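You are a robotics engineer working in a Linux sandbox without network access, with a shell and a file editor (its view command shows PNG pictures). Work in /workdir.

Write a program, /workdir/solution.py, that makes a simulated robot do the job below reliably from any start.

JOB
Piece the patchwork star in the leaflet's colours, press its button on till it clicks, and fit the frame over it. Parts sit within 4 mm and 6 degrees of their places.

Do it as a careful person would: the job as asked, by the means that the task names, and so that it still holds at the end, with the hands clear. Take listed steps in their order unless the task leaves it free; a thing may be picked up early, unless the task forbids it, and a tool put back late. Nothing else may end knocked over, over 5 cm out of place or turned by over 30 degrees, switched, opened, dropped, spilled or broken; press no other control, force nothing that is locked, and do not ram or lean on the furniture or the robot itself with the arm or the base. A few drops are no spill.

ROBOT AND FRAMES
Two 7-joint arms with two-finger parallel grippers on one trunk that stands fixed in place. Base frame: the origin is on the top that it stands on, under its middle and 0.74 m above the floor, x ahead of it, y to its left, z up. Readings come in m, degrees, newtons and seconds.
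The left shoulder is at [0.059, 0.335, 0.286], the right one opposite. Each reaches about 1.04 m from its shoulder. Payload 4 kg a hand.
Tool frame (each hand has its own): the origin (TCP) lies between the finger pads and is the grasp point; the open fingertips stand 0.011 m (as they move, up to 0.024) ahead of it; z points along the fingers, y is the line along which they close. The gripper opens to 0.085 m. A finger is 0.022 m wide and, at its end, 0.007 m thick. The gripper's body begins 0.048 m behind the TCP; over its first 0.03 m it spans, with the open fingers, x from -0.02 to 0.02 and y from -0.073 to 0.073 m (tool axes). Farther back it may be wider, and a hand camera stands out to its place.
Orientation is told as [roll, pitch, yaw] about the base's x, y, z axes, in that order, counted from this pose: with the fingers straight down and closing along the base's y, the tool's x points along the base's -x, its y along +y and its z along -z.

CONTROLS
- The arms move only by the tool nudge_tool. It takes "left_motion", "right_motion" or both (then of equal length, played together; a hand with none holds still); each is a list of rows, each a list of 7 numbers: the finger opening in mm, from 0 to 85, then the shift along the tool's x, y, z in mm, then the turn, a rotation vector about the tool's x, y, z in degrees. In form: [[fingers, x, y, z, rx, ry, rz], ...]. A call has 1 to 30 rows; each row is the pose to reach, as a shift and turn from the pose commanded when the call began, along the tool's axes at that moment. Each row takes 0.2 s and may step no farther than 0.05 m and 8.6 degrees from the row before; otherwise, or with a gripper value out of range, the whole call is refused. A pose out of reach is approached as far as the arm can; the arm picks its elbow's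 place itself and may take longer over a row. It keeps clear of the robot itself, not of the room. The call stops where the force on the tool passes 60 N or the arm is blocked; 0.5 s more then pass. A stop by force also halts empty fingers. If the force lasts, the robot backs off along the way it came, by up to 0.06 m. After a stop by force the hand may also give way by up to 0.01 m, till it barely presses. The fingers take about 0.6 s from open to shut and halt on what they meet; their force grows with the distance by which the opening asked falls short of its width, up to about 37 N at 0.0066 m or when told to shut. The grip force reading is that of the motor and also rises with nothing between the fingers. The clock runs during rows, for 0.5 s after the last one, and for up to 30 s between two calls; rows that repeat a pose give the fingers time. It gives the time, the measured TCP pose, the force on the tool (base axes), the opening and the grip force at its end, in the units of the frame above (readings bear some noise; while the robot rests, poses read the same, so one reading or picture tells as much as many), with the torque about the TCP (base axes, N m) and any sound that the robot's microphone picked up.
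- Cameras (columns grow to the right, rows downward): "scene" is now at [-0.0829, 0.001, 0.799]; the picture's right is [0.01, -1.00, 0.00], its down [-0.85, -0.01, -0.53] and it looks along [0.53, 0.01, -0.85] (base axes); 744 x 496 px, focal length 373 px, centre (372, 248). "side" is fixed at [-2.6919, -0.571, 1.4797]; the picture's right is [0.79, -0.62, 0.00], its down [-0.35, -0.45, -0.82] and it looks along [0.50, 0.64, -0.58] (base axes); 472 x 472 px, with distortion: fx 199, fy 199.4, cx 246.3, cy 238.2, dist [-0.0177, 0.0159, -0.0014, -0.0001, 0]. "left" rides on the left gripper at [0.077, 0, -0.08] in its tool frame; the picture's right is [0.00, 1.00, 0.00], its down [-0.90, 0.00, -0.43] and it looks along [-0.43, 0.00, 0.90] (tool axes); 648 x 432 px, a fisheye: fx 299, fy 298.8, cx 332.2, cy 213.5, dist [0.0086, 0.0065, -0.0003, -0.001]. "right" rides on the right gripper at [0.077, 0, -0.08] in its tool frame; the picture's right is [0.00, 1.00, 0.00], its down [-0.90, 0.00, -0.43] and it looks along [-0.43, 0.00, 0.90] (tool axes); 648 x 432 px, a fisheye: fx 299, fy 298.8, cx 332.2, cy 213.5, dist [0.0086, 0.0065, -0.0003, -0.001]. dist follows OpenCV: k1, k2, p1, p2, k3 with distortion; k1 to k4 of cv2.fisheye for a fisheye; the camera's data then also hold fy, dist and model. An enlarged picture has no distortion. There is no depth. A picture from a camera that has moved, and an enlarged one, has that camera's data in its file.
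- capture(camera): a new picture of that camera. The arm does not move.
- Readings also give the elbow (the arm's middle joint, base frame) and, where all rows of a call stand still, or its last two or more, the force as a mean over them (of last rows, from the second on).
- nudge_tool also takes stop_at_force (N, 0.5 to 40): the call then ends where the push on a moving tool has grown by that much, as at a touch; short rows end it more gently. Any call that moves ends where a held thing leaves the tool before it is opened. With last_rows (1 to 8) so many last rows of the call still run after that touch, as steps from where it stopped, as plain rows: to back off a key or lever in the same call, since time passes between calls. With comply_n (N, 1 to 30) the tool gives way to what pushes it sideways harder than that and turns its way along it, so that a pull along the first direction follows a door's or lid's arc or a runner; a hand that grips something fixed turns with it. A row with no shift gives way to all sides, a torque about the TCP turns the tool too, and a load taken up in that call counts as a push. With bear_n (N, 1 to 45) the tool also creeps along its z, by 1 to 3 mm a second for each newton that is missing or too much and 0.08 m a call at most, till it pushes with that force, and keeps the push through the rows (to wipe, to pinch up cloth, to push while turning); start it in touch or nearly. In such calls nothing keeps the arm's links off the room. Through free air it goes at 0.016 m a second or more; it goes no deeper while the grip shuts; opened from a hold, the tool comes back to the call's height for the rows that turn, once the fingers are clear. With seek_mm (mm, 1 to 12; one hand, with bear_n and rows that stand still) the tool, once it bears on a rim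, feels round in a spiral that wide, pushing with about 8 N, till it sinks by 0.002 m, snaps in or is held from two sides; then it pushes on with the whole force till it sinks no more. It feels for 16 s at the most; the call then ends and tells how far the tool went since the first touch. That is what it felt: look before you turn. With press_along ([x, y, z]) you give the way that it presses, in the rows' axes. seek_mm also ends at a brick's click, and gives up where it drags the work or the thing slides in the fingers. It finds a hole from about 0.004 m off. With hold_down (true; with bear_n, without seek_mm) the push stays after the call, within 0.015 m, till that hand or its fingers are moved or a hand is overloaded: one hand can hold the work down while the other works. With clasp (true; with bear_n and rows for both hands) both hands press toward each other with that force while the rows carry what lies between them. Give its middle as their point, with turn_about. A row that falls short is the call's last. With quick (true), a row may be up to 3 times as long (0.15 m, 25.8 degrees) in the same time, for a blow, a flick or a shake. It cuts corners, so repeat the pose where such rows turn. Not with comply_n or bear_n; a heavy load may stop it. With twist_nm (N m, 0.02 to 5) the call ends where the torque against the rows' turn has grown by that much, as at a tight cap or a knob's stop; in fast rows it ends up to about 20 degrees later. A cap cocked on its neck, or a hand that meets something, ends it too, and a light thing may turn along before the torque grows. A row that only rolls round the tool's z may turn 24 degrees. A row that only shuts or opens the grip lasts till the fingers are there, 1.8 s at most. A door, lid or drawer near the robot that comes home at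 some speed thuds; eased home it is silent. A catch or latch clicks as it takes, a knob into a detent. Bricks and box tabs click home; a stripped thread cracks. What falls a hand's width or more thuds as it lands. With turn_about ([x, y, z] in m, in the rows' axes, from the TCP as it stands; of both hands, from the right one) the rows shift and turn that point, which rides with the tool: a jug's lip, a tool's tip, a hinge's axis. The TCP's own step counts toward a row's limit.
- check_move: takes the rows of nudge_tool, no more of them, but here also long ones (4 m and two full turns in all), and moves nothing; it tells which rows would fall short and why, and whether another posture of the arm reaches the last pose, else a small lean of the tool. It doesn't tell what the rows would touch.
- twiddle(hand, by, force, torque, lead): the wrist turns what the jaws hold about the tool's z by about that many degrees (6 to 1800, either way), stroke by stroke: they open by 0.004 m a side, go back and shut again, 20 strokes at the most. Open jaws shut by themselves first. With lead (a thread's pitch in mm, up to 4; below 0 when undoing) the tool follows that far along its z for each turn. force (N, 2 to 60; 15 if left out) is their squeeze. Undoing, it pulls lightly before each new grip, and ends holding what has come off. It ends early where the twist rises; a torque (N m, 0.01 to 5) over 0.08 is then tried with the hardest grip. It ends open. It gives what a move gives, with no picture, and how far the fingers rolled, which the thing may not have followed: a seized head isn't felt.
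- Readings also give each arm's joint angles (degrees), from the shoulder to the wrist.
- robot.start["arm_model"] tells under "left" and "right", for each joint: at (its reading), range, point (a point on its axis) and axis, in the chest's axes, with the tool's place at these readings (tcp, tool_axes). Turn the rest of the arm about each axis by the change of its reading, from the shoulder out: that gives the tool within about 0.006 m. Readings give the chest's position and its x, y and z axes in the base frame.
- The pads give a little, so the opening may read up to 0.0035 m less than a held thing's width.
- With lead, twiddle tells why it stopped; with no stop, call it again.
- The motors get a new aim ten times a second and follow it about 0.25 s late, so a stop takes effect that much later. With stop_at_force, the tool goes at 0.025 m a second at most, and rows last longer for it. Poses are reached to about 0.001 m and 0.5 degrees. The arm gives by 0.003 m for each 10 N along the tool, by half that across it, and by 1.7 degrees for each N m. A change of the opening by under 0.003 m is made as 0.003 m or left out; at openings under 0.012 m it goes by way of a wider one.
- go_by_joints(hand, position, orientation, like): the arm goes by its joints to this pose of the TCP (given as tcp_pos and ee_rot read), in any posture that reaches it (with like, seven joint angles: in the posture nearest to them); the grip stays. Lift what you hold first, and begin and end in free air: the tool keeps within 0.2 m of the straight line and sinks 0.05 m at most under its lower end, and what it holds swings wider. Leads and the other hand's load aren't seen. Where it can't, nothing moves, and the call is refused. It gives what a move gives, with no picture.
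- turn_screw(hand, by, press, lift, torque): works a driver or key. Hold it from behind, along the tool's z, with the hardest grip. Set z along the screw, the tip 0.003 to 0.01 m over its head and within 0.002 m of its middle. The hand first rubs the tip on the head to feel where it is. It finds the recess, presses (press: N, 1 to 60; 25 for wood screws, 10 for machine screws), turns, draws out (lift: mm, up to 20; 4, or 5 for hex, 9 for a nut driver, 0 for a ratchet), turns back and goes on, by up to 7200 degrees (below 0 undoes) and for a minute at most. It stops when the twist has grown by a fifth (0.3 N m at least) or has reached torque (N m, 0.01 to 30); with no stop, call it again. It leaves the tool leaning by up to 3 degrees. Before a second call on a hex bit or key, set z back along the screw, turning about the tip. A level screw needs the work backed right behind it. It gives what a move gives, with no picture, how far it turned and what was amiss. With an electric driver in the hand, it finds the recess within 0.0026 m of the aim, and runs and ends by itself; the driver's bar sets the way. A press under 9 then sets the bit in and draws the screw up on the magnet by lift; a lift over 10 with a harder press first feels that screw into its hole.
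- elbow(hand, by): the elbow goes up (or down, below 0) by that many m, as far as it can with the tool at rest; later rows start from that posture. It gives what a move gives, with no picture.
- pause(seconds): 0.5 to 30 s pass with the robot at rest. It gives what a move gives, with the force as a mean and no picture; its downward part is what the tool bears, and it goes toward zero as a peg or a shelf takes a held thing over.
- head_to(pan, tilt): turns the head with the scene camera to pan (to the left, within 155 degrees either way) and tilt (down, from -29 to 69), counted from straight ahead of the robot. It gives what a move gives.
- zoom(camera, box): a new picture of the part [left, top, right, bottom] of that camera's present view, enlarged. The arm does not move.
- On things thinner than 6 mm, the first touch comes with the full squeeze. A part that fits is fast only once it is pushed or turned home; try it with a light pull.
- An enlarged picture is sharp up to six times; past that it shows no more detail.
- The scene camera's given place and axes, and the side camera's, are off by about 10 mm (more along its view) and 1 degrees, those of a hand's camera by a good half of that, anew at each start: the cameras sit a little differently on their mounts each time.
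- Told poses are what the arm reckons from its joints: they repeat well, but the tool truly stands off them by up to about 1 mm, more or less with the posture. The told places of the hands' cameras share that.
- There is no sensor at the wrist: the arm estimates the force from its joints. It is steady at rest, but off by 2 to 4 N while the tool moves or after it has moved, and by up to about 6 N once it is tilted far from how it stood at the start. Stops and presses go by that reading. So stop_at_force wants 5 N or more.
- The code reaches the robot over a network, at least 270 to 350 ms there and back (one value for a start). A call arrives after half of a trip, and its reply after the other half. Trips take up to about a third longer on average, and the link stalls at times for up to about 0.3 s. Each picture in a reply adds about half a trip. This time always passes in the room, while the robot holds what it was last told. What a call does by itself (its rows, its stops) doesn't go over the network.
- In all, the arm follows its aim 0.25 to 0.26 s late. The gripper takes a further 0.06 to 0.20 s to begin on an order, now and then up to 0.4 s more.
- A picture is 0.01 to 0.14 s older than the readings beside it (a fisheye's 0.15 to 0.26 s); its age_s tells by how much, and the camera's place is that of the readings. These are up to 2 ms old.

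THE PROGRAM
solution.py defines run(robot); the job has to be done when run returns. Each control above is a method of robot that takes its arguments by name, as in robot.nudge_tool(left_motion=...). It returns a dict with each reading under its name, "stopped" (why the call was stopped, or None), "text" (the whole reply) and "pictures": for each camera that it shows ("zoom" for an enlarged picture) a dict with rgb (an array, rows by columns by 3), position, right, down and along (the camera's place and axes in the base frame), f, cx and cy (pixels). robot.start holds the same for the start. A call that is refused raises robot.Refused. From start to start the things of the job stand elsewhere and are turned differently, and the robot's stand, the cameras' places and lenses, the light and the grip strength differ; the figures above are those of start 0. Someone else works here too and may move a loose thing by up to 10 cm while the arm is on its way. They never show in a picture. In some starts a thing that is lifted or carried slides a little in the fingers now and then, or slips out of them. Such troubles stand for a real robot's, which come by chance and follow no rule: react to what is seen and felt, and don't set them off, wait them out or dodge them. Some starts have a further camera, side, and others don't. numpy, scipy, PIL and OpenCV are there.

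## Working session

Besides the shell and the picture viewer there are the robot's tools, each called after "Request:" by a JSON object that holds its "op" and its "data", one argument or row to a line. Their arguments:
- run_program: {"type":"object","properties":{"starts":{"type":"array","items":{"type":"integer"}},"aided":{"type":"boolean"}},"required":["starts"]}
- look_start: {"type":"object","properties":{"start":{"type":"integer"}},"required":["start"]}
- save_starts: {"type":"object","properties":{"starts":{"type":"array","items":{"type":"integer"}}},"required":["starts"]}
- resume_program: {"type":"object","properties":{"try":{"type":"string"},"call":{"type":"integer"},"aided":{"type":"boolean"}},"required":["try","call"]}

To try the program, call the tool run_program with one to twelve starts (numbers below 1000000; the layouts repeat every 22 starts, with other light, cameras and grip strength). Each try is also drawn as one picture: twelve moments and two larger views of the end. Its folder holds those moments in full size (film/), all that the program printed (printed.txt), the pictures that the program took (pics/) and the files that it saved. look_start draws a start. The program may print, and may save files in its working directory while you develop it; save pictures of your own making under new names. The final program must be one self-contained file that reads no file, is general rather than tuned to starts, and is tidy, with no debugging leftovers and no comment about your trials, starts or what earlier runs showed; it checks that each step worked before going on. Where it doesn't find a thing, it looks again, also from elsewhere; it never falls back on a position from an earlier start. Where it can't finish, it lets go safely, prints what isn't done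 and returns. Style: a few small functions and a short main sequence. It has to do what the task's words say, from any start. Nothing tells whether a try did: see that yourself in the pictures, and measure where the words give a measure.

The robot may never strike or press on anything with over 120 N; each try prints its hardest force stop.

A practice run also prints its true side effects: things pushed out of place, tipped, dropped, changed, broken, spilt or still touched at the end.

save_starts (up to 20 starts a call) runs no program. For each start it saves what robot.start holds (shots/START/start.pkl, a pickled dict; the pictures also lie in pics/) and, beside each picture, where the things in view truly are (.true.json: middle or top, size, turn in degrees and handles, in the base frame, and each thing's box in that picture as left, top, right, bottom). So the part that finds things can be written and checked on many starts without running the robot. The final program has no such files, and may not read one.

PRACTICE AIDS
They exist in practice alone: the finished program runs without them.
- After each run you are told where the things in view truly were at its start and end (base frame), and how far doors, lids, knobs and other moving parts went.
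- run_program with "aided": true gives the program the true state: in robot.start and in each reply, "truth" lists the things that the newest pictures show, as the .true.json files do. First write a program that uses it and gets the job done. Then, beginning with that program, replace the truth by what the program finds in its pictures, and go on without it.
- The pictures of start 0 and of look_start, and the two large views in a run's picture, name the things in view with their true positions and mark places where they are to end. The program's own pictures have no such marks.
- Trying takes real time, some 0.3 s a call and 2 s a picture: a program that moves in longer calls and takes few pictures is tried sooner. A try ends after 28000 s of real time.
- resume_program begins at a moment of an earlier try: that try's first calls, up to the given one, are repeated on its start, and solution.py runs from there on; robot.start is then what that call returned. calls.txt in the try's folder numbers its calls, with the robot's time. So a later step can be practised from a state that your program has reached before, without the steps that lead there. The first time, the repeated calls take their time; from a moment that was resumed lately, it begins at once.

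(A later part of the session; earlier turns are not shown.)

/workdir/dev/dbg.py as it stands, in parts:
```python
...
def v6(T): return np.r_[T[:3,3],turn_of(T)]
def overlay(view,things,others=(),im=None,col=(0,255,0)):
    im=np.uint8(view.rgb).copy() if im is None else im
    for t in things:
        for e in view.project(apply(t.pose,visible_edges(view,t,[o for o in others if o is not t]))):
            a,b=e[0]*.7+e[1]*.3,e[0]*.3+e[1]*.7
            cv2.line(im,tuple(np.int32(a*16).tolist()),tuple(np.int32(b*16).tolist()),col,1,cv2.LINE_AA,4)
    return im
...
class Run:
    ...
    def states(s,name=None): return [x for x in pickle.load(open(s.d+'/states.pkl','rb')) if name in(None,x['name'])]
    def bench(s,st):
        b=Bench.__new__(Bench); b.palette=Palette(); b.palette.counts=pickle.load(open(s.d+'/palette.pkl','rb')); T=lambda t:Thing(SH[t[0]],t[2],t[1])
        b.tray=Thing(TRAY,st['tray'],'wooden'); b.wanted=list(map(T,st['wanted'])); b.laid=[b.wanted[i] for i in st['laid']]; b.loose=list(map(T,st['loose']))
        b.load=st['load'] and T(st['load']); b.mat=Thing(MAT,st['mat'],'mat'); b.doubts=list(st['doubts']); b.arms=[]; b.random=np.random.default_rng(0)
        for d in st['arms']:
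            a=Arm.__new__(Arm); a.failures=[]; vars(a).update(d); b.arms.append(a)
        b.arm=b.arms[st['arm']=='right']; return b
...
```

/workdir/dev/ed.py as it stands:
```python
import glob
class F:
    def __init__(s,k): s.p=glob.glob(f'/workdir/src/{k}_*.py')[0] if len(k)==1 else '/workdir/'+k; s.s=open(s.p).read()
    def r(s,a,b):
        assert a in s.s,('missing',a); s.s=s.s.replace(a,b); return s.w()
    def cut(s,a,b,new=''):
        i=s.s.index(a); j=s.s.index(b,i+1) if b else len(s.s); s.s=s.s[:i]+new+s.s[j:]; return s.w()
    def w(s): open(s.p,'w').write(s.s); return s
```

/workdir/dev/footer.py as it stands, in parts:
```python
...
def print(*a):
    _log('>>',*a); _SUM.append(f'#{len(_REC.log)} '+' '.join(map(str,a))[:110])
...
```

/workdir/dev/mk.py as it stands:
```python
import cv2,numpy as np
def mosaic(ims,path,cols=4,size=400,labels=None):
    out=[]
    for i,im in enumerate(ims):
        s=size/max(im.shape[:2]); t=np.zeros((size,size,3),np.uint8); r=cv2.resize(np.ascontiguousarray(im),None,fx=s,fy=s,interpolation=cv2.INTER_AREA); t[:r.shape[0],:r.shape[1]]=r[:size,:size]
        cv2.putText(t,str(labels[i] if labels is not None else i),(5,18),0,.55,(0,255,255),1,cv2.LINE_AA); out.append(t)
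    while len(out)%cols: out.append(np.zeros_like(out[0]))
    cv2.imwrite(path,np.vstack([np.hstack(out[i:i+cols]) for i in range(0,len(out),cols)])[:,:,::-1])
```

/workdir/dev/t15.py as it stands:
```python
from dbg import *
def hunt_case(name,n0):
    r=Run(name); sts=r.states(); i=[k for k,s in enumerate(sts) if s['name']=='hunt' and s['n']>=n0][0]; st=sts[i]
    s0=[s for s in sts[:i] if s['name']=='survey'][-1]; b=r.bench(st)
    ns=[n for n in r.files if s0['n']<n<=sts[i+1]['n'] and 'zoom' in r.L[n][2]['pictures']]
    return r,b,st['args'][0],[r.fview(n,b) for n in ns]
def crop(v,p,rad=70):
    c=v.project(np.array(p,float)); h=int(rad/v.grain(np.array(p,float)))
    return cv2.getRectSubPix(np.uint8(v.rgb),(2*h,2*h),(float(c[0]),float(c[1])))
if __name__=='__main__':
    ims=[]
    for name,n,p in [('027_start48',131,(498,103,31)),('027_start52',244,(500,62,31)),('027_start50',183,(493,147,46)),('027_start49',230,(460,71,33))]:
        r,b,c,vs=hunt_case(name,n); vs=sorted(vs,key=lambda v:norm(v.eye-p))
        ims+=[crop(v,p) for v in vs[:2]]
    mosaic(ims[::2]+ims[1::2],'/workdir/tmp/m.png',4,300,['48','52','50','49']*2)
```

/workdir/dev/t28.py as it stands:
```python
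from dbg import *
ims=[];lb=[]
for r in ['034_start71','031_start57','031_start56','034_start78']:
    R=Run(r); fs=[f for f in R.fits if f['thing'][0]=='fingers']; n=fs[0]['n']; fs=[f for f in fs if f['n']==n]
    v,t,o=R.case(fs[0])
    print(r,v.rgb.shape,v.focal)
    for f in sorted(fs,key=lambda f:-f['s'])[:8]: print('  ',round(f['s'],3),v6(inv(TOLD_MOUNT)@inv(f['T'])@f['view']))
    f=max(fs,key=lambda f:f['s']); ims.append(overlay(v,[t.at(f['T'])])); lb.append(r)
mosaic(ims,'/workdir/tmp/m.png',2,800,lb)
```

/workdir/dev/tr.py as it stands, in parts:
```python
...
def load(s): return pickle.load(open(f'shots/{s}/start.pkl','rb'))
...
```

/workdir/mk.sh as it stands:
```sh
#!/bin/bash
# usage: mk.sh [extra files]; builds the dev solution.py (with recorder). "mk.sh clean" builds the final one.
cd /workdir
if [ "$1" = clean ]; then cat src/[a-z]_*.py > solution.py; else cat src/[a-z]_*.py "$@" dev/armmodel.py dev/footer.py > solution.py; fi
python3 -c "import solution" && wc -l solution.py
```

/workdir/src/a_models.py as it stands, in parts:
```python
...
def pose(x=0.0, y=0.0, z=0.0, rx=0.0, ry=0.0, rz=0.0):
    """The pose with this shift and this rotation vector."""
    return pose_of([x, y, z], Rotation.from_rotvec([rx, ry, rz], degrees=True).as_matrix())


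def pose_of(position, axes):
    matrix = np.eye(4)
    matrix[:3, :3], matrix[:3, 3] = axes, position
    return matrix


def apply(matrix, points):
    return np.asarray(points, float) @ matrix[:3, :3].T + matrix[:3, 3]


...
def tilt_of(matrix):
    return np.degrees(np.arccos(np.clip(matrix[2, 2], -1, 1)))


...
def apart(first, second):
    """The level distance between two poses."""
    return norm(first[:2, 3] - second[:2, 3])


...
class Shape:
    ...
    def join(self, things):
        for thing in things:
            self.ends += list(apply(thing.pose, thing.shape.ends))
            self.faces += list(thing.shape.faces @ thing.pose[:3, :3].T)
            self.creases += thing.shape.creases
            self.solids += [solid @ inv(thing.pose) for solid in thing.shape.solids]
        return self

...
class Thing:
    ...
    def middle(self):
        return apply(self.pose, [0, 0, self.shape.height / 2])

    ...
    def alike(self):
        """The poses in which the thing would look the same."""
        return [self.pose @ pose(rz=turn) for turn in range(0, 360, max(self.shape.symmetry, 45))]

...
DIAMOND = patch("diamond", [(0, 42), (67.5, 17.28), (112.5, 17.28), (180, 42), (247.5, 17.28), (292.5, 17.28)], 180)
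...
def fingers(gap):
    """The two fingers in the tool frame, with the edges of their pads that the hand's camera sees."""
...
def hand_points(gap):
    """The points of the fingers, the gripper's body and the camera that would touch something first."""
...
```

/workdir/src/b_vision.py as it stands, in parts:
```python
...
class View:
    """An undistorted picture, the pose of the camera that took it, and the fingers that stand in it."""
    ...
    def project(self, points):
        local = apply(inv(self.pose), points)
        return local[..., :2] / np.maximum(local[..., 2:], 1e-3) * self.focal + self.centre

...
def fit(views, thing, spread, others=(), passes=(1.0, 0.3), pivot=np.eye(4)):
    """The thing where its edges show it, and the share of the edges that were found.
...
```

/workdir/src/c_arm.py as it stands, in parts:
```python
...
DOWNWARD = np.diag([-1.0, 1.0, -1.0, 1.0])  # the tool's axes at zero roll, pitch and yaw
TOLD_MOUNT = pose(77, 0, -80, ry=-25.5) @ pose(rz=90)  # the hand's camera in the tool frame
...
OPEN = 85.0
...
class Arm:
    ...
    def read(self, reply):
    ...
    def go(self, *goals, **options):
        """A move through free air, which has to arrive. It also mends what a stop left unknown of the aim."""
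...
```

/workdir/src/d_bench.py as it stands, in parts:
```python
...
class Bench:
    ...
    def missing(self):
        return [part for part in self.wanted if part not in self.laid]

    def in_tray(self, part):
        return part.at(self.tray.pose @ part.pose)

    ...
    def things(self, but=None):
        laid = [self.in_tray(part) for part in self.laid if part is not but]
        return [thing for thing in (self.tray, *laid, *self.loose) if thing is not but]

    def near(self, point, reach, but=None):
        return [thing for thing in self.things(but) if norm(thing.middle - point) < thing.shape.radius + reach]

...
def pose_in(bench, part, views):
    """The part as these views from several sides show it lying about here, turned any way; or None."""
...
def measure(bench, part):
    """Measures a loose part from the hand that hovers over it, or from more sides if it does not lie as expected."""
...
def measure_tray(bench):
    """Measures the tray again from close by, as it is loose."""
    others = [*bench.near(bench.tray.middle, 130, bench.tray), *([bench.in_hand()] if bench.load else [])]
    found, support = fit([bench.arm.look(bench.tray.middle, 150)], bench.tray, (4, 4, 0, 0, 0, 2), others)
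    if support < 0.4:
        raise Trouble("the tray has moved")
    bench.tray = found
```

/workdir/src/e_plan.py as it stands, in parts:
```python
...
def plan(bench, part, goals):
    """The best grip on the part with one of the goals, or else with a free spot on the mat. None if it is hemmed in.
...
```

View /workdir/tmp/m.png

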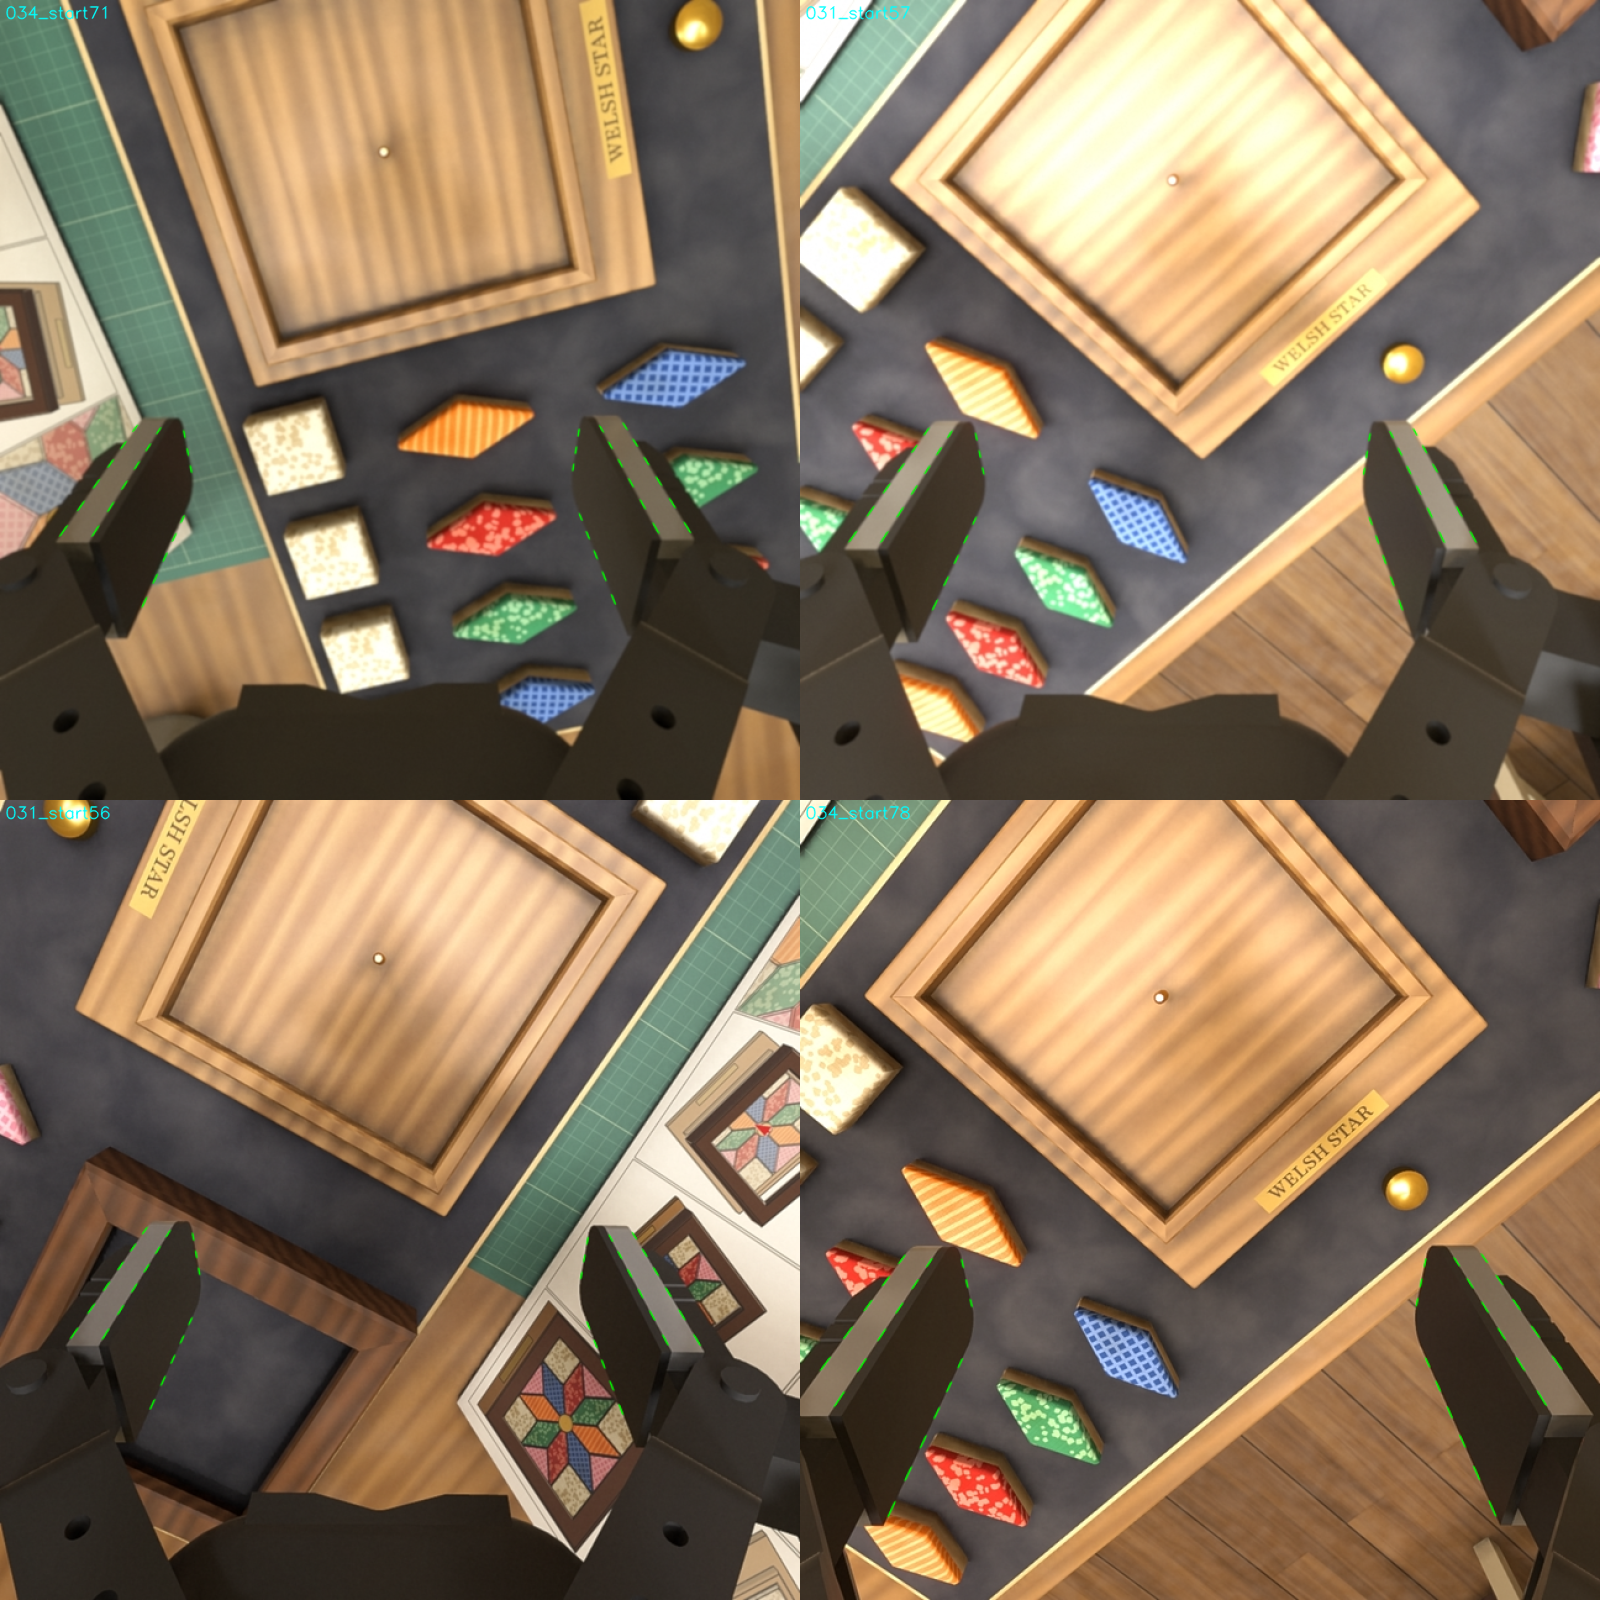

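```bash
cd /workdir; cat > dev/t29.py <<'E'
from dbg import *
seen={}
for d in sorted(glob.glob('/workdir/shots/*/start.pkl')): seen[int(d.split('/')[-2])]=pickle.load(open(d,'rb'))
for d in sorted(glob.glob('/workdir/runs/*/log.pkl')):
    m=re.search(r'_start(\d+)/',d)
    if m and int(m.group(1)) not in seen:
        try: seen[int(m.group(1))]=pickle.load(open(d,'rb'))[0]
        except Exception as e: pass
A=[]
for n,s in sorted(seen.items()):
    for side in('left','right'):
        if side not in s['pictures']: continue
        p=dict(s['pictures'][side]); p['rgb']=np.zeros((2,2,3))
        T=pose_of(1000*np.array(s[side+'_tcp_pos']),Rotation.from_euler('xyz',s[side+'_ee_rot'],degrees=True).as_matrix())@DOWNWARD
        e=v6(inv(TOLD_MOUNT)@inv(T)@View(p).pose); A.append(e)
        if np.abs(e[:3]).max()>0.7 or np.abs(e[3:]).max()>0.3: print(n,side,e,p['f'],p['cx'],p['cy'])
A=np.array(A); print(len(A),np.median(A,0),1.48*np.median(abs(A-np.median(A,0)),0))
print({(round(s['pictures']['left']['f']),s['pictures']['left']['cx'],s['pictures']['left'].get('model')) for s in seen.values() if 'left' in s['pictures']})
print({(round(s['pictures']['scene']['f']),s['pictures']['scene']['cx'],s['pictures']['scene'].get('model')) for s in seen.values() if 'scene' in s['pictures']})
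E
./py t29.py
```

```text
1 right [ 0.12 -0.72 -0.49 -0.1   0.04  0.05] 299.0 332.2 213.5
3 right [0.53 0.95 0.19 0.13 0.03 0.04] 299.0 332.2 213.5
4 left [ 0.7   0.09  0.04 -0.04 -0.05 -0.01] 299.0 332.2 213.5
5 right [0.6  0.95 0.42 0.09 0.05 0.06] 299.0 332.2 213.5
7 right [ 0.8   0.24  0.15  0.09 -0.06  0.05] 299.0 332.2 213.5
8 right [-0.7  -1.53 -0.28  0.1  -0.05  0.05] 299.0 332.2 213.5
9 right [ 0.37  0.77  0.48  0.06 -0.01 -0.01] 299.0 332.2 213.5
10 right [-0.1   0.86  0.52  0.03  0.01  0.01] 299.0 332.2 213.5
12 right [ 0.5   0.77  0.48  0.01 -0.05  0.06] 299.0 332.2 213.5
13 right [ 0.9  -0.22  0.    0.05  0.06 -0.02] 299.0 332.2 213.5
14 left [-0.8   0.09  0.27  0.02 -0.02  0.1 ] 299.0 332.2 213.5
18 right [ 0.2   0.81  0.39 -0.15  0.04  0.03] 299.0 332.2 213.5
19 right [-0.93  0.41 -0.06 -0.01  0.03  0.1 ] 299.0 332.2 213.5
21 left [-0.8   0.18  0.31 -0.01 -0.03  0.01] 299.0 332.2 213.5
22 right [0.3  0.95 0.19 0.03 0.14 0.06] 299.0 332.2 213.5
24 right [-0.59  0.73  0.42  0.04  0.01 -0.05] 299.0 332.2 213.5
27 left [-0.11  0.41  0.9  -0.02 -0.05 -0.  ] 299.0 332.2 213.5
30 right [-1.17  0.13 -0.05 -0.08 -0.04 -0.1 ] 299.0 332.2 213.5
32 left [-0.66  0.77  0.25  0.    0.08 -0.07] 299.0 332.2 213.5
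33 right [-0.96 -0.41 -0.53  0.14 -0.08  0.04] 299.0 332.2 213.5
34 right [ 0.3   1.08  0.52 -0.03  0.05  0.06] 299.0 332.2 213.5
35 right [ 0.3  -0.82 -0.61 -0.02 -0.02  0.02] 299.0 332.2 213.5
38 right [ 0.7   0.05  0.13  0.03 -0.01 -0.1 ] 299.0 332.2 213.5
45 left [ 0.9  -0.04  0.17  0.11 -0.    0.1 ] 299.0 332.2 213.5
45 right [ 0.2   0.95  0.42  0.13 -0.    0.07] 299.0 332.2 213.5
47 right [ 0.97  0.09 -0.18  0.02 -0.11 -0.02] 299.0 332.2 213.5
48 left [ 0.2  -0.72 -0.12  0.02 -0.01 -0.01] 299.0 332.2 213.5
48 right [ 0.9   0.13 -0.05  0.03  0.01  0.02] 299.0 332.2 213.5
50 right [-1.    0.18  0.31  0.03  0.06  0.01] 299.0 332.2 213.5
52 right [ 0.6   0.99  0.1   0.13 -0.04 -0.07] 299.0 332.2 213.5
53 left [-0.16 -1.65 -0.16 -0.06 -0.03  0.07] 299.0 332.2 213.5
53 right [ 0.76  0.27 -0.02  0.01  0.04  0.07] 299.0 332.2 213.5
55 right [ 0.8  -0.36 -0.17  0.04  0.09  0.06] 299.0 332.2 213.5
57 left [ 0.39  0.62  1.59  0.01 -0.01  0.  ] 299.0 332.2 213.5
57 right [-1.1   0.45  0.07 -0.03  0.04  0.01] 299.0 332.2 213.5
62 right [ 0.5  -0.85 -0.22 -0.03 -0.   -0.07] 299.0 332.2 213.5
65 right [ 0.75  0.55  0.33 -0.1   0.02 -0.03] 299.0 332.2 213.5
68 right [-0.33  1.    0.55  0.05  0.04  0.05] 299.0 332.2 213.5
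71 left [ 0.2  -0.48  5.64 -0.18 -0.03  0.06] 299.0 332.2 213.5
71 right [ 0.77  0.27  0.13 -0.09 -0.06  0.07] 299.0 332.2 213.5
76 right [ 1.11 -0.22  0.01 -0.02 -0.07  0.06] 299.0 332.2 213.5
130 [ 0.17 -0.05 -0.02  0.03 -0.    0.02] [0.59 0.47 0.3  0.07 0.05 0.06]
{(299, 332.2, 'fisheye')}
{(302, 372.0, None), (375, 372.0, None), (290, 372.0, None), (341, 372.0, None), (331, 372.0, None), (376, 372.0, None), (281, 372.0, None), (338, 372.0, None), (315, 372.0, None), (339, 372.0, None), (293, 372.0, None), (384, 372.0, None), (350, 372.0, None), (362, 372.0, None), (340, 372.0, None), (287, 372.0, None), (373, 372.0, None), (300, 372.0, None), (312, 372.0, None), (323, 372.0, None), (374, 372.0, None), (364, 372.0, None), (301, 372.0, None), (311, 372.0, None), (314, 372.0, None), (368, 372.0, None), (289, 372.0, None), (358, 372.0, None), (330, 372.0, None), (286, 372.0, None), (335, 372.0, None), (284, 372.0, None), (370, 372.0, None), (348, 372.0, None), (342, 372.0, None), (332, 372.0, None), (320, 372.0, None), (383, 372.0, None), (355, 372.0, None), (367, 372.0, None), (333, 372.0, None), (292, 372.0, None), (280, 372.0, None), (366, 372.0, None), (385, 372.0, None), (344, 372.0, None), (304, 372.0, None), (307, 372.0, None), (279, 372.0, None)}
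```

```bash
cd /workdir/dev; python3 - <<'E'
from ed import F
F('c').r("""TOLD_MOUNT = pose(77, 0, -80, ry=-25.5) @ pose(rz=90)  # the hand's camera in the tool frame""","""MOUNT = pose(77, 0, -80, ry=-25.5) @ pose(rz=90)  # the hand's camera in the tool frame, as designed""").r(
"self.pose, OPEN, TOLD_MOUNT, False","self.pose, OPEN, MOUNT, False").r(
"""        joints = 1000 * np.array([*model""","""        self.told_mount = MOUNT @ pose(z=apply(inv(self.pose @ MOUNT), View(self.lens).eye)[2])
        joints = 1000 * np.array([*model""").r("inv(TOLD_MOUNT) @ self.mount","inv(self.told_mount) @ self.mount")
E
cd ..; grep -ln TOLD_MOUNT src/*.py dev/*.py; grep -n TOLD_MOUNT dev/footer.py dev/dbg.py
python3 - <<'E'
import glob,re
for f in sorted(glob.glob('/workdir/runs/0[23]*/log.txt')):
    L=open(f).read().split('\n'); out=[]
    for i,l in enumerate(L):
        if 'fit measure_tray' in l and 'measure_load brass' in L[i-1]:
            low=L[i+2]; m=re.search(r'F \[\S+ \S+ (\S+)\].*OFF \[\S+ \S+ ([^\]]+)\]',low)
            nxt=next((x for x in L[i:i+40] if '==' in x),'')
            ms=next((x for x in L[i:i+8] if 'fit measure brass' in x),'')
            if m: out.append(f"F{m.group(1)} z{m.group(2)} {re.search(r's=(....)',ms).group(1) if ms else ''} {nxt.split()[2] if nxt else ''}")
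    if out: print(f.split('/')[-2].replace('_start','/'),' | '.join(out))
E
```

```text
dev/dbg.py
dev/drops.py
dev/footer.py
dev/t28.py
dev/t29.py
dev/t8.py
dev/footer.py:57:    _cal(b); a=b.arm; _log('mount',a.side,_l(a.mount[:3,3]-TOLD_MOUNT[:3,3]),np.round(turn_of(inv(TOLD_MOUNT)@a.mount),2),'tray',_l(b.tray.middle))
dev/dbg.py:49:        v=View(p,inv(TOLD_MOUNT)@m); v.fingers=[Thing(fingers(s.gap(n)),v.pose@inv(m),'hand')]; return v
020/2 F15.9 z7.6 0.33 examine | F1.6 z1.2 0.59 let_go
020/3 F3.9 z1.3 0.52 install
026/41 F3.1 z0.8 0.64 install
026/42 F2.9 z1.5 0.51 install
026/43 F2.9 z1.3 0.58 install
026/45 F2.0 z1.2 0.54 install
026/46 F1.4 z1.5 0.62 install
026/47 F4.4 z1.1 0.56 install
030/48 F4.1 z1.3 0.60 install
030/49 F3.0 z1.2 0.58 install
030/50 F3.0 z1.5 0.58 install
031/51 F1.9 z1.0 0.63 install
031/52 F2.8 z1.3 0.58 install
031/54 F0.6 z1.4 0.53 install
031/55 F2.1 z1.2 0.56 install
031/56 F2.0 z1.1 0.72 install
031/57 F7.8 z2.4 0.55 install
031/63 F4.9 z0.8 0.61 install
032/53 F6.3 z2.3 0.54 install
032/58 F3.7 z1.2 0.57 install
032/60 F2.2 z1.5 0.59 install
032/62 F3.4 z0.8 0.59 install
032/64 F2.8 z1.4 0.55 install
032/65 F2.6 z1.4 0.62 install
032/68 F2.2 z1.5 0.56 install
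034/71 F15.5 z8.0 0.33 examine | F9.0 z4.9 0.31 examine | F10.9 z5.9 0.30 examine | F8.9 z5.9 0.29 examine | F10.5 z6.3 0.34 examine | F10.4 z5.0 0.30 examine | F3.0 z0.8 0.62 install
034/75 F4.3 z1.6 0.54 install
034/76 F4.8 z1.9 0.53 install
034/78 F4.1 z1.9 0.53 install
```

```bash
cd /workdir; sed -i 's/TOLD_MOUNT/MOUNT/g' dev/dbg.py dev/drops.py dev/footer.py dev/t28.py dev/t29.py dev/t8.py; cat dev/t18.py; cat runs/033_start78/pics/255_zoom.json; sed -n 232,275p runs/033_start78/calls.txt | tr '\n' ';'
```

```text
# ./py t18.py 027/49:230,270 ... : replays the first examine call at or after each number
from t16 import *
import t16, dbg
_PAL={}
def ex_case(name,n0):
    r=Run(name.replace('/','_start')); st=[s for s in r.states('examine') if s['n']>=n0][0]; b=r.bench(st)
    if name not in _PAL: _PAL[name]=b.palette if 'bare' in b.palette.counts else relearn(r,b,9999)
    b.palette=_PAL[name]; t=st['args'][0]; part=next((p for p in b.loose if np.allclose(p.pose,t[2])),Thing(SH[t[0]],t[2],t[1]))
    ns=[n for n in r.files if n>st['n']]; end=[f['n'] for f in r.fits if f['n']>st['n'] and f['who'] in('examine','pose_in')][0]
    return r,b,part,[r.fview(n,b) for n in ns if n<=end][-3:],end
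TR=[]; _f=dbg.fit
def _fit(*a,**k):
    x=_f(*a,**k); TR.append(x); return x
dbg.fit=_fit
if __name__=='__main__':
    ims=[];lb=[]
    for a in sys.argv[1:]:
        name,ns=a.split(':')
        for n in map(int,ns.split(',')):
            r,b,part,vs,end=ex_case(name,n); TR.clear(); t0=time.time(); f=pose_in(b,part,vs); best=max(TR,key=lambda x:x[1])
            print(name,end,part,f and (f.middle.round(1),int(tilt_of(f.pose)),f.pose[2,:2].round(2)),'best s',round(best[1],2),best[0].middle.round(),round(time.time()-t0))
            g=f or best[0]
            for v in vs:
                v.rgb=np.float32(overlay(v,[g],b.near(g.middle,80,part),col=(0,255,0) if f else (0,0,255))); ims.append(crop(v,g.middle,g.shape.radius+15)); lb.append(f'{name}:{end}')
    mosaic(ims,'/workdir/tmp/m.png',6,210,lb)
{"position": [0.5225, 0.1432, 0.2862], "right": [-0.7076, -0.7066, -0.0006], "down": [-0.6807, 0.6815, 0.2688], "along": [-0.1896, 0.1907, -0.9632], "f": 840.3, "cx": 30.6, "cy": 465.0, "age_s": 0.206}232 490.0 s nudge_tool;233 491.6 s nudge_tool;234 493.0 s nudge_tool;235 495.2 s nudge_tool;236 496.1 s nudge_tool;237 501.6 s go_by_joints;238 503.1 s nudge_tool;239 504.1 s go_by_joints;240 506.9 s nudge_tool;241 507.2 s zoom;242 511.1 s nudge_tool;243 511.4 s zoom;244 514.7 s nudge_tool;245 515.0 s zoom;246 517.6 s nudge_tool;247 517.9 s zoom;248 530.4 s nudge_tool;249 530.7 s zoom;250 533.2 s nudge_tool;251 533.5 s zoom;252 540.2 s nudge_tool;253 542.5 s nudge_tool;254 542.8 s zoom;255 545.5 s nudge_tool;256 545.9 s zoom;257 547.8 s nudge_tool;258 548.1 s zoom;259 560.6 s nudge_tool;260 560.9 s zoom;261 566.0 s nudge_tool;262 567.6 s nudge_tool;263 569.1 s nudge_tool;264 570.5 s nudge_tool;265 572.5 s nudge_tool;266 574.9 s nudge_tool;267 580.7 s go_by_joints;268 582.1 s nudge_tool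;269 583.1 s go_by_joints;270 586.7 s nudge_tool;271 587.0 s zoom;272 590.9 s nudge_tool;273 591.2 s zoom;274 594.5 s nudge_tool;275 594.8 s zoom;
```

```bash
cd /workdir; cat > dev/t30.py <<'E'
from t16 import *
import dbg
d='/workdir/runs/033_start78'
calls=[l.split() for l in open(d+'/calls.txt')]
zs=[int(c[0]) for c in calls if c[-1]=='zoom']; fs=sorted(int(f.split('/')[-1][:3]) for f in glob.glob(d+'/pics/*_zoom.png'))
print([(f,z) for f,z in zip(fs,zs) if 215<f<410])
r=Run('034_start78'); st=[s for s in r.states('install') if len(s['laid'])==9][0]; b=r.bench(st)
def V(n,gap=85.):
    p=json.load(open(f'{d}/pics/{n:03d}_zoom.json')); p['rgb']=cv2.imread(f'{d}/pics/{n:03d}_zoom.png')[:,:,::-1]; m=b.arms[0].mount
    v=View(p,inv(MOUNT)@m); v.fingers=[Thing(fingers(gap),v.pose@inv(m),'hand')]; return v
ims=[];lb=[]
for ns,tn in [((253,255,257),259),((292,294,296),299),((325,327,329),331),((358,360,362),364)]:
    b.tray=fit([V(tn)],b.tray,(8,8,0,0,0,2),b.things(b.tray))[0]
    part=Thing(DIAMOND,b.tray.pose@pose(-10,30),'blue'); vs=[V(n) for n in ns]; f=pose_in(b,part,vs)
    print(ns,b.tray.middle,f and (f.middle.round(1),int(tilt_of(f.pose)),f.pose[2,:2].round(2)))
    b.loose.append(f); mv=plan(b,f,b.in_tray(b.missing()[0]).alike()); 
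    if mv:
        g=mv[0]; T=f.pose@g.tool; print('  grip',g.arm.side,g.width,g.opening,round(g.cost,2),'tool',T[:3,3],'tilt',round(tilt_of(T)),'hold',v6(g.tool))
    else: print('  none')
    b.loose.pop()
    for v in vs:
        v.rgb=np.float32(overlay(v,[f],b.near(f.middle,80,part)))
        if mv:
            for x,y in v.project(apply(T,hand_points(g.opening)[np.r_[0:8,95:103]])): cv2.circle(v.rgb,(int(x),int(y)),2,(255,0,255),-1)
        ims.append(crop(v,f.middle,f.shape.radius+15)); lb.append(str(ns))
mosaic(ims,'/workdir/tmp/m.png',6,266,lb)
E
./py t30.py
```

```text
[(217, 185), (218, 186), (223, 191), (225, 193), (238, 205), (241, 207), (243, 209), (245, 211), (247, 213), (249, 215), (253, 218), (255, 220), (257, 222), (259, 224), (266, 230), (278, 241), (280, 243), (282, 245), (284, 247), (287, 249), (289, 251), (292, 254), (294, 256), (296, 258), (299, 260), (310, 271), (313, 273), (315, 275), (317, 277), (319, 279), (321, 281), (325, 284), (327, 286), (329, 288), (331, 290), (344, 302), (346, 304), (348, 306), (350, 308), (353, 310), (355, 312), (358, 315), (360, 317), (362, 319), (364, 321), (371, 327), (374, 330), (376, 332), (378, 334), (403, 357), (405, 359), (407, 361), (409, 363)]
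(253, 255, 257) [478.13  89.6   21.41] (array([444.4, 102.7,  39.8]), 38, array([0.25, 0.56]))
  none
(292, 294, 296) [472.95  92.33  21.41] (array([439.4, 103.5,  38.4]), 36, array([0.23, 0.55]))
  grip left 34.5 40.5 1.34 tool [445.95  87.73  56.9 ] tilt 137 hold [ -9.46   3.92  32.99 168.36 -33.49  35.79]
(325, 327, 329) [473.23  92.32  21.41] (array([439.5, 103.6,  38.9]), 36, array([0.24, 0.55]))
  grip left 34.5 40.5 1.34 tool [446.06  87.72  57.3 ] tilt 137 hold [ -9.46   3.92  32.99 168.36 -33.49  35.79]
(358, 360, 362) [470.87  95.08  21.41] (array([444.7, 103.2,  38.9]), 130, array([0.3, 0.7]))
  none
```

View /workdir/tmp/m.png

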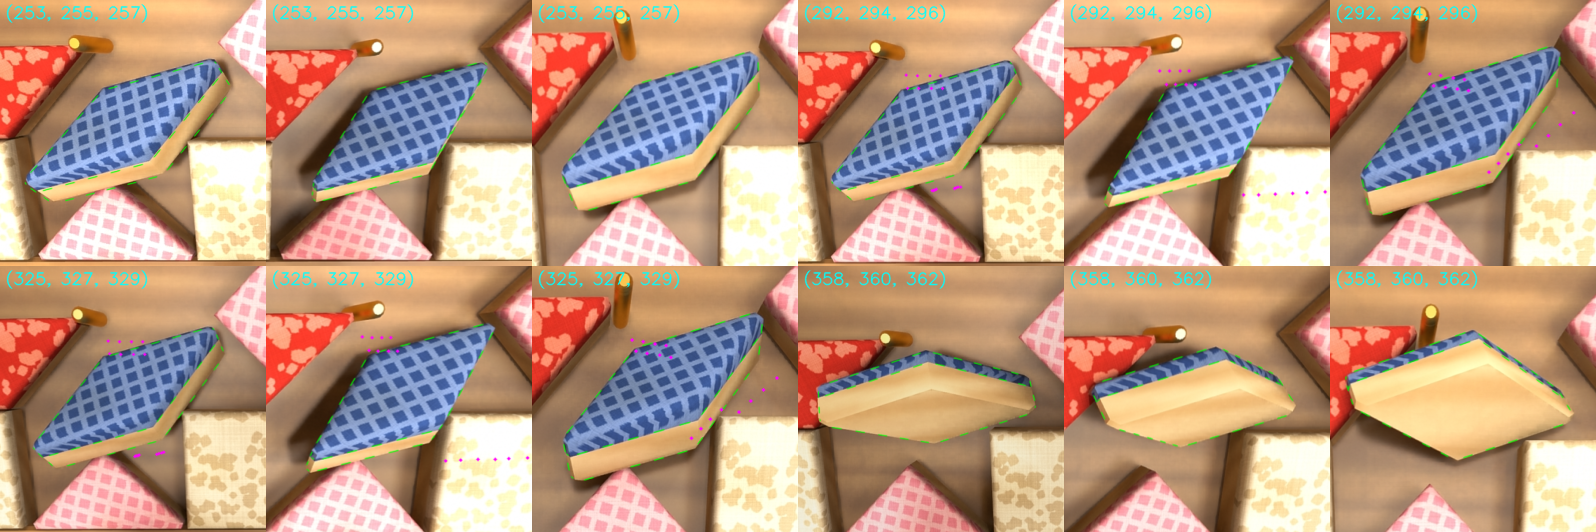

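```bash
cd /workdir/dev; python3 - <<'E'
from ed import F
F('f').r("""    bench.arm.go(opening=60)
    measure(bench, part)
""","""    bench.arm.go(opening=60)
    measure(bench, part)
    if apart(part.pose, bench.tray.pose) < 100:
        measure_tray(bench)
""").r("""            measure_tray(bench)
            nudges += 1""","""            nudges += 1""").r("setbacks.count(len(bench.laid)) < 6","setbacks.count(len(bench.laid)) < 9")
E
cd ..; ./mk.sh; df -h /workdir | tail -1; du -sh shots runs; ls shots | wc -l
```

```text
1524 solution.py
/dev/vda        252G  9.8G   72G  13% /
186M	shots
8.0G	runs
37
```

Request:
{"op": "save_starts", "data": {
  "starts": [100,101,102,103,104,105,106,107,108,109,110,111,112,113,114,115,116,117,118,119]
}}

```text
shots/100: start.pkl, pics/000_scene.true.json, pics/000_right.true.json, pics/000_left.true.json, pics/000_side.true.json
shots/101: start.pkl, pics/000_scene.true.json, pics/000_right.true.json, pics/000_left.true.json, pics/000_side.true.json
start 102: the simulator could not run this start; take another
shots/103: start.pkl, pics/000_scene.true.json, pics/000_right.true.json, pics/000_left.true.json, pics/000_side.true.json
shots/104: start.pkl, pics/000_scene.true.json, pics/000_right.true.json, pics/000_left.true.json, pics/000_side.true.json
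start 105: the simulator could not run this start; take another
shots/106: start.pkl, pics/000_scene.true.json, pics/000_right.true.json, pics/000_left.true.json, pics/000_side.true.json
shots/107: start.pkl, pics/000_scene.true.json, pics/000_right.true.json, pics/000_left.true.json, pics/000_side.true.json
start 108: the simulator could not run this start; take another
shots/109: start.pkl, pics/000_scene.true.json, pics/000_right.true.json, pics/000_left.true.json, pics/000_side.true.json
shots/110: start.pkl, pics/000_scene.true.json, pics/000_right.true.json, pics/000_left.true.json, pics/000_side.true.json
start 111: the simulator could not run this start; take another
shots/112: start.pkl, pics/000_scene.true.json, pics/000_right.true.json, pics/000_left.true.json, pics/000_side.true.json
shots/113: start.pkl, pics/000_scene.true.json, pics/000_right.true.json, pics/000_left.true.json, pics/000_side.true.json
shots/114: start.pkl, pics/000_scene.true.json, pics/000_right.true.json, pics/000_left.true.json, pics/000_side.true.json
shots/115: start.pkl, pics/000_scene.true.json, pics/000_right.true.json, pics/000_left.true.json, pics/000_side.true.json
shots/116: start.pkl, pics/000_scene.true.json, pics/000_right.true.json, pics/000_left.true.json, pics/000_side.true.json
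shots/117: start.pkl, pics/000_scene.true.json, pics/000_right.true.json, pics/000_left.true.json, pics/000_side.true.json
shots/118: start.pkl, pics/000_scene.true.json, pics/000_right.true.json, pics/000_left.true.json, pics/000_side.true.json
shots/119: start.pkl, pics/000_scene.true.json, pics/000_right.true.json, pics/000_left.true.json, pics/000_side.true.json
```

Request:
{"op": "save_starts", "data": {
  "starts": [1000,1001,1002,1003,1004,1005,1006,1007,1008,1009,1010,1011,1012,1013,1014,1015,1016,1017,1018,1019]
}}

```text
shots/1000: start.pkl, pics/000_scene.true.json, pics/000_right.true.json, pics/000_left.true.json, pics/000_side.true.json
shots/1001: start.pkl, pics/000_scene.true.json, pics/000_right.true.json, pics/000_left.true.json, pics/000_side.true.json
shots/1002: start.pkl, pics/000_scene.true.json, pics/000_right.true.json, pics/000_left.true.json, pics/000_side.true.json
shots/1003: start.pkl, pics/000_scene.true.json, pics/000_right.true.json, pics/000_left.true.json, pics/000_side.true.json
shots/1004: start.pkl, pics/000_scene.true.json, pics/000_right.true.json, pics/000_left.true.json, pics/000_side.true.json
shots/1005: start.pkl, pics/000_scene.true.json, pics/000_right.true.json, pics/000_left.true.json, pics/000_side.true.json
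shots/1006: start.pkl, pics/000_scene.true.json, pics/000_right.true.json, pics/000_left.true.json, pics/000_side.true.json
shots/1007: start.pkl, pics/000_scene.true.json, pics/000_right.true.json, pics/000_left.true.json, pics/000_side.true.json
shots/1008: start.pkl, pics/000_scene.true.json, pics/000_right.true.json, pics/000_left.true.json, pics/000_side.true.json
shots/1009: start.pkl, pics/000_scene.true.json, pics/000_right.true.json, pics/000_left.true.json, pics/000_side.true.json
start 1010: the simulator could not run this start; take another
shots/1011: start.pkl, pics/000_scene.true.json, pics/000_right.true.json, pics/000_left.true.json, pics/000_side.true.json
shots/1012: start.pkl, pics/000_scene.true.json, pics/000_right.true.json, pics/000_left.true.json, pics/000_side.true.json
shots/1013: start.pkl, pics/000_scene.true.json, pics/000_right.true.json, pics/000_left.true.json, pics/000_side.true.json
shots/1014: start.pkl, pics/000_scene.true.json, pics/000_right.true.json, pics/000_left.true.json, pics/000_side.true.json
shots/1015: start.pkl, pics/000_scene.true.json, pics/000_right.true.json, pics/000_left.true.json, pics/000_side.true.json
shots/1016: start.pkl, pics/000_scene.true.json, pics/000_right.true.json, pics/000_left.true.json, pics/000_side.true.json
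shots/1017: start.pkl, pics/000_scene.true.json, pics/000_right.true.json, pics/000_left.true.json, pics/000_side.true.json
shots/1018: start.pkl, pics/000_scene.true.json, pics/000_right.true.json, pics/000_left.true.json, pics/000_side.true.json
shots/1019: start.pkl, pics/000_scene.true.json, pics/000_right.true.json, pics/000_left.true.json, pics/000_side.true.json
```

Request:
{"op": "save_starts", "data": {
  "starts": [52020,52021,52022,52023,52024,52025,52026,52027,52028,52029,52030,52031,52032,52033,52034,52035,52036,52037,52038,52039]
}}

```text
shots/52020: start.pkl, pics/000_scene.true.json, pics/000_right.true.json, pics/000_left.true.json, pics/000_side.true.json
shots/52021: start.pkl, pics/000_scene.true.json, pics/000_right.true.json, pics/000_left.true.json, pics/000_side.true.json
shots/52022: start.pkl, pics/000_scene.true.json, pics/000_right.true.json, pics/000_left.true.json, pics/000_side.true.json
shots/52023: start.pkl, pics/000_scene.true.json, pics/000_right.true.json, pics/000_left.true.json, pics/000_side.true.json
shots/52024: start.pkl, pics/000_scene.true.json, pics/000_right.true.json, pics/000_left.true.json, pics/000_side.true.json
shots/52025: start.pkl, pics/000_scene.true.json, pics/000_right.true.json, pics/000_left.true.json, pics/000_side.true.json
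shots/52026: start.pkl, pics/000_scene.true.json, pics/000_right.true.json, pics/000_left.true.json, pics/000_side.true.json
shots/52027: start.pkl, pics/000_scene.true.json, pics/000_right.true.json, pics/000_left.true.json, pics/000_side.true.json
shots/52028: start.pkl, pics/000_scene.true.json, pics/000_right.true.json, pics/000_left.true.json, pics/000_side.true.json
shots/52029: start.pkl, pics/000_scene.true.json, pics/000_right.true.json, pics/000_left.true.json, pics/000_side.true.json
shots/52030: start.pkl, pics/000_scene.true.json, pics/000_right.true.json, pics/000_left.true.json, pics/000_side.true.json
shots/52031: start.pkl, pics/000_scene.true.json, pics/000_right.true.json, pics/000_left.true.json, pics/000_side.true.json
shots/52032: start.pkl, pics/000_scene.true.json, pics/000_right.true.json, pics/000_left.true.json, pics/000_side.true.json
shots/52033: start.pkl, pics/000_scene.true.json, pics/000_right.true.json, pics/000_left.true.json, pics/000_side.true.json
shots/52034: start.pkl, pics/000_scene.true.json, pics/000_right.true.json, pics/000_left.true.json, pics/000_side.true.json
start 52035: the simulator could not run this start; take another
shots/52036: start.pkl, pics/000_scene.true.json, pics/000_right.true.json, pics/000_left.true.json, pics/000_side.true.json
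shots/52037: start.pkl, pics/000_scene.true.json, pics/000_right.true.json, pics/000_left.true.json, pics/000_side.true.json
shots/52038: start.pkl, pics/000_scene.true.json, pics/000_right.true.json, pics/000_left.true.json, pics/000_side.true.json
shots/52039: start.pkl, pics/000_scene.true.json, pics/000_right.true.json, pics/000_left.true.json, pics/000_side.true.json
```

Request:
{"op": "save_starts", "data": {
  "starts": [900040,900041,900042,900043,900044,900045,900046,900047,900048,900049,900050,900051,900052,900053,900054,900055,900056,900057,900058,900059]
}}

```text
start 900040: the simulator could not run this start; take another
shots/900041: start.pkl, pics/000_scene.true.json, pics/000_right.true.json, pics/000_left.true.json, pics/000_side.true.json
shots/900042: start.pkl, pics/000_scene.true.json, pics/000_right.true.json, pics/000_left.true.json, pics/000_side.true.json
shots/900043: start.pkl, pics/000_scene.true.json, pics/000_right.true.json, pics/000_left.true.json, pics/000_side.true.json
shots/900044: start.pkl, pics/000_scene.true.json, pics/000_right.true.json, pics/000_left.true.json, pics/000_side.true.json
shots/900045: start.pkl, pics/000_scene.true.json, pics/000_right.true.json, pics/000_left.true.json, pics/000_side.true.json
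shots/900046: start.pkl, pics/000_scene.true.json, pics/000_right.true.json, pics/000_left.true.json, pics/000_side.true.json
shots/900047: start.pkl, pics/000_scene.true.json, pics/000_right.true.json, pics/000_left.true.json, pics/000_side.true.json
shots/900048: start.pkl, pics/000_scene.true.json, pics/000_right.true.json, pics/000_left.true.json, pics/000_side.true.json
shots/900049: start.pkl, pics/000_scene.true.json, pics/000_right.true.json, pics/000_left.true.json, pics/000_side.true.json
shots/900050: start.pkl, pics/000_scene.true.json, pics/000_right.true.json, pics/000_left.true.json, pics/000_side.true.json
shots/900051: start.pkl, pics/000_scene.true.json, pics/000_right.true.json, pics/000_left.true.json, pics/000_side.true.json
shots/900052: start.pkl, pics/000_scene.true.json, pics/000_right.true.json, pics/000_left.true.json, pics/000_side.true.json
shots/900053: start.pkl, pics/000_scene.true.json, pics/000_right.true.json, pics/000_left.true.json, pics/000_side.true.json
shots/900054: start.pkl, pics/000_scene.true.json, pics/000_right.true.json, pics/000_left.true.json, pics/000_side.true.json
shots/900055: start.pkl, pics/000_scene.true.json, pics/000_right.true.json, pics/000_left.true.json, pics/000_side.true.json
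shots/900056: start.pkl, pics/000_scene.true.json, pics/000_right.true.json, pics/000_left.true.json, pics/000_side.true.json
shots/900057: start.pkl, pics/000_scene.true.json, pics/000_right.true.json, pics/000_left.true.json, pics/000_side.true.json
start 900058: the simulator could not run this start; take another
shots/900059: start.pkl, pics/000_scene.true.json, pics/000_right.true.json, pics/000_left.true.json, pics/000_side.true.json
```

Request:
{"op": "save_starts", "data": {
  "starts": [120,121,122,123,124,125,126,127,128,129,130,131,132,133,134,135,136,137,138,139]
}}

```text
shots/120: start.pkl, pics/000_scene.true.json, pics/000_right.true.json, pics/000_left.true.json, pics/000_side.true.json
shots/121: start.pkl, pics/000_scene.true.json, pics/000_right.true.json, pics/000_left.true.json, pics/000_side.true.json
shots/122: start.pkl, pics/000_scene.true.json, pics/000_right.true.json, pics/000_left.true.json, pics/000_side.true.json
shots/123: start.pkl, pics/000_scene.true.json, pics/000_right.true.json, pics/000_left.true.json, pics/000_side.true.json
shots/124: start.pkl, pics/000_scene.true.json, pics/000_right.true.json, pics/000_left.true.json, pics/000_side.true.json
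shots/125: start.pkl, pics/000_scene.true.json, pics/000_right.true.json, pics/000_left.true.json, pics/000_side.true.json
shots/126: start.pkl, pics/000_scene.true.json, pics/000_right.true.json, pics/000_left.true.json, pics/000_side.true.json
shots/127: start.pkl, pics/000_scene.true.json, pics/000_right.true.json, pics/000_left.true.json, pics/000_side.true.json
shots/128: start.pkl, pics/000_scene.true.json, pics/000_right.true.json, pics/000_left.true.json, pics/000_side.true.json
shots/129: start.pkl, pics/000_scene.true.json, pics/000_right.true.json, pics/000_left.true.json, pics/000_side.true.json
shots/130: start.pkl, pics/000_scene.true.json, pics/000_right.true.json, pics/000_left.true.json, pics/000_side.true.json
shots/131: start.pkl, pics/000_scene.true.json, pics/000_right.true.json, pics/000_left.true.json, pics/000_side.true.json
shots/132: start.pkl, pics/000_scene.true.json, pics/000_right.true.json, pics/000_left.true.json, pics/000_side.true.json
shots/133: start.pkl, pics/000_scene.true.json, pics/000_right.true.json, pics/000_left.true.json, pics/000_side.true.json
shots/134: start.pkl, pics/000_scene.true.json, pics/000_right.true.json, pics/000_left.true.json, pics/000_side.true.json
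shots/135: start.pkl, pics/000_scene.true.json, pics/000_right.true.json, pics/000_left.true.json, pics/000_side.true.json
shots/136: start.pkl, pics/000_scene.true.json, pics/000_right.true.json, pics/000_left.true.json, pics/000_side.true.json
shots/137: start.pkl, pics/000_scene.true.json, pics/000_right.true.json, pics/000_left.true.json, pics/000_side.true.json
shots/138: start.pkl, pics/000_scene.true.json, pics/000_right.true.json, pics/000_left.true.json, pics/000_side.true.json
shots/139: start.pkl, pics/000_scene.true.json, pics/000_right.true.json, pics/000_left.true.json, pics/000_side.true.json
```

Request:
{"op": "save_starts", "data": {
  "starts": [140,141,142,143,144,145,146,147,148,149,150,151,152,153,154,155,156,157,158,159]
}}

```text
shots/140: start.pkl, pics/000_scene.true.json, pics/000_right.true.json, pics/000_left.true.json, pics/000_side.true.json
shots/141: start.pkl, pics/000_scene.true.json, pics/000_right.true.json, pics/000_left.true.json, pics/000_side.true.json
shots/142: start.pkl, pics/000_scene.true.json, pics/000_right.true.json, pics/000_left.true.json, pics/000_side.true.json
shots/143: start.pkl, pics/000_scene.true.json, pics/000_right.true.json, pics/000_left.true.json, pics/000_side.true.json
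shots/144: start.pkl, pics/000_scene.true.json, pics/000_right.true.json, pics/000_left.true.json, pics/000_side.true.json
shots/145: start.pkl, pics/000_scene.true.json, pics/000_right.true.json, pics/000_left.true.json, pics/000_side.true.json
start 146: the simulator could not run this start; take another
shots/147: start.pkl, pics/000_scene.true.json, pics/000_right.true.json, pics/000_left.true.json, pics/000_side.true.json
shots/148: start.pkl, pics/000_scene.true.json, pics/000_right.true.json, pics/000_left.true.json, pics/000_side.true.json
shots/149: start.pkl, pics/000_scene.true.json, pics/000_right.true.json, pics/000_left.true.json, pics/000_side.true.json
start 150: the simulator could not run this start; take another
shots/151: start.pkl, pics/000_scene.true.json, pics/000_right.true.json, pics/000_left.true.json, pics/000_side.true.json
start 152: the simulator could not run this start; take another
shots/153: start.pkl, pics/000_scene.true.json, pics/000_right.true.json, pics/000_left.true.json, pics/000_side.true.json
shots/154: start.pkl, pics/000_scene.true.json, pics/000_right.true.json, pics/000_left.true.json, pics/000_side.true.json
shots/155: start.pkl, pics/000_scene.true.json, pics/000_right.true.json, pics/000_left.true.json, pics/000_side.true.json
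shots/156: start.pkl, pics/000_scene.true.json, pics/000_right.true.json, pics/000_left.true.json, pics/000_side.true.json
shots/157: start.pkl, pics/000_scene.true.json, pics/000_right.true.json, pics/000_left.true.json, pics/000_side.true.json
shots/158: start.pkl, pics/000_scene.true.json, pics/000_right.true.json, pics/000_left.true.json, pics/000_side.true.json
shots/159: start.pkl, pics/000_scene.true.json, pics/000_right.true.json, pics/000_left.true.json, pics/000_side.true.json
```

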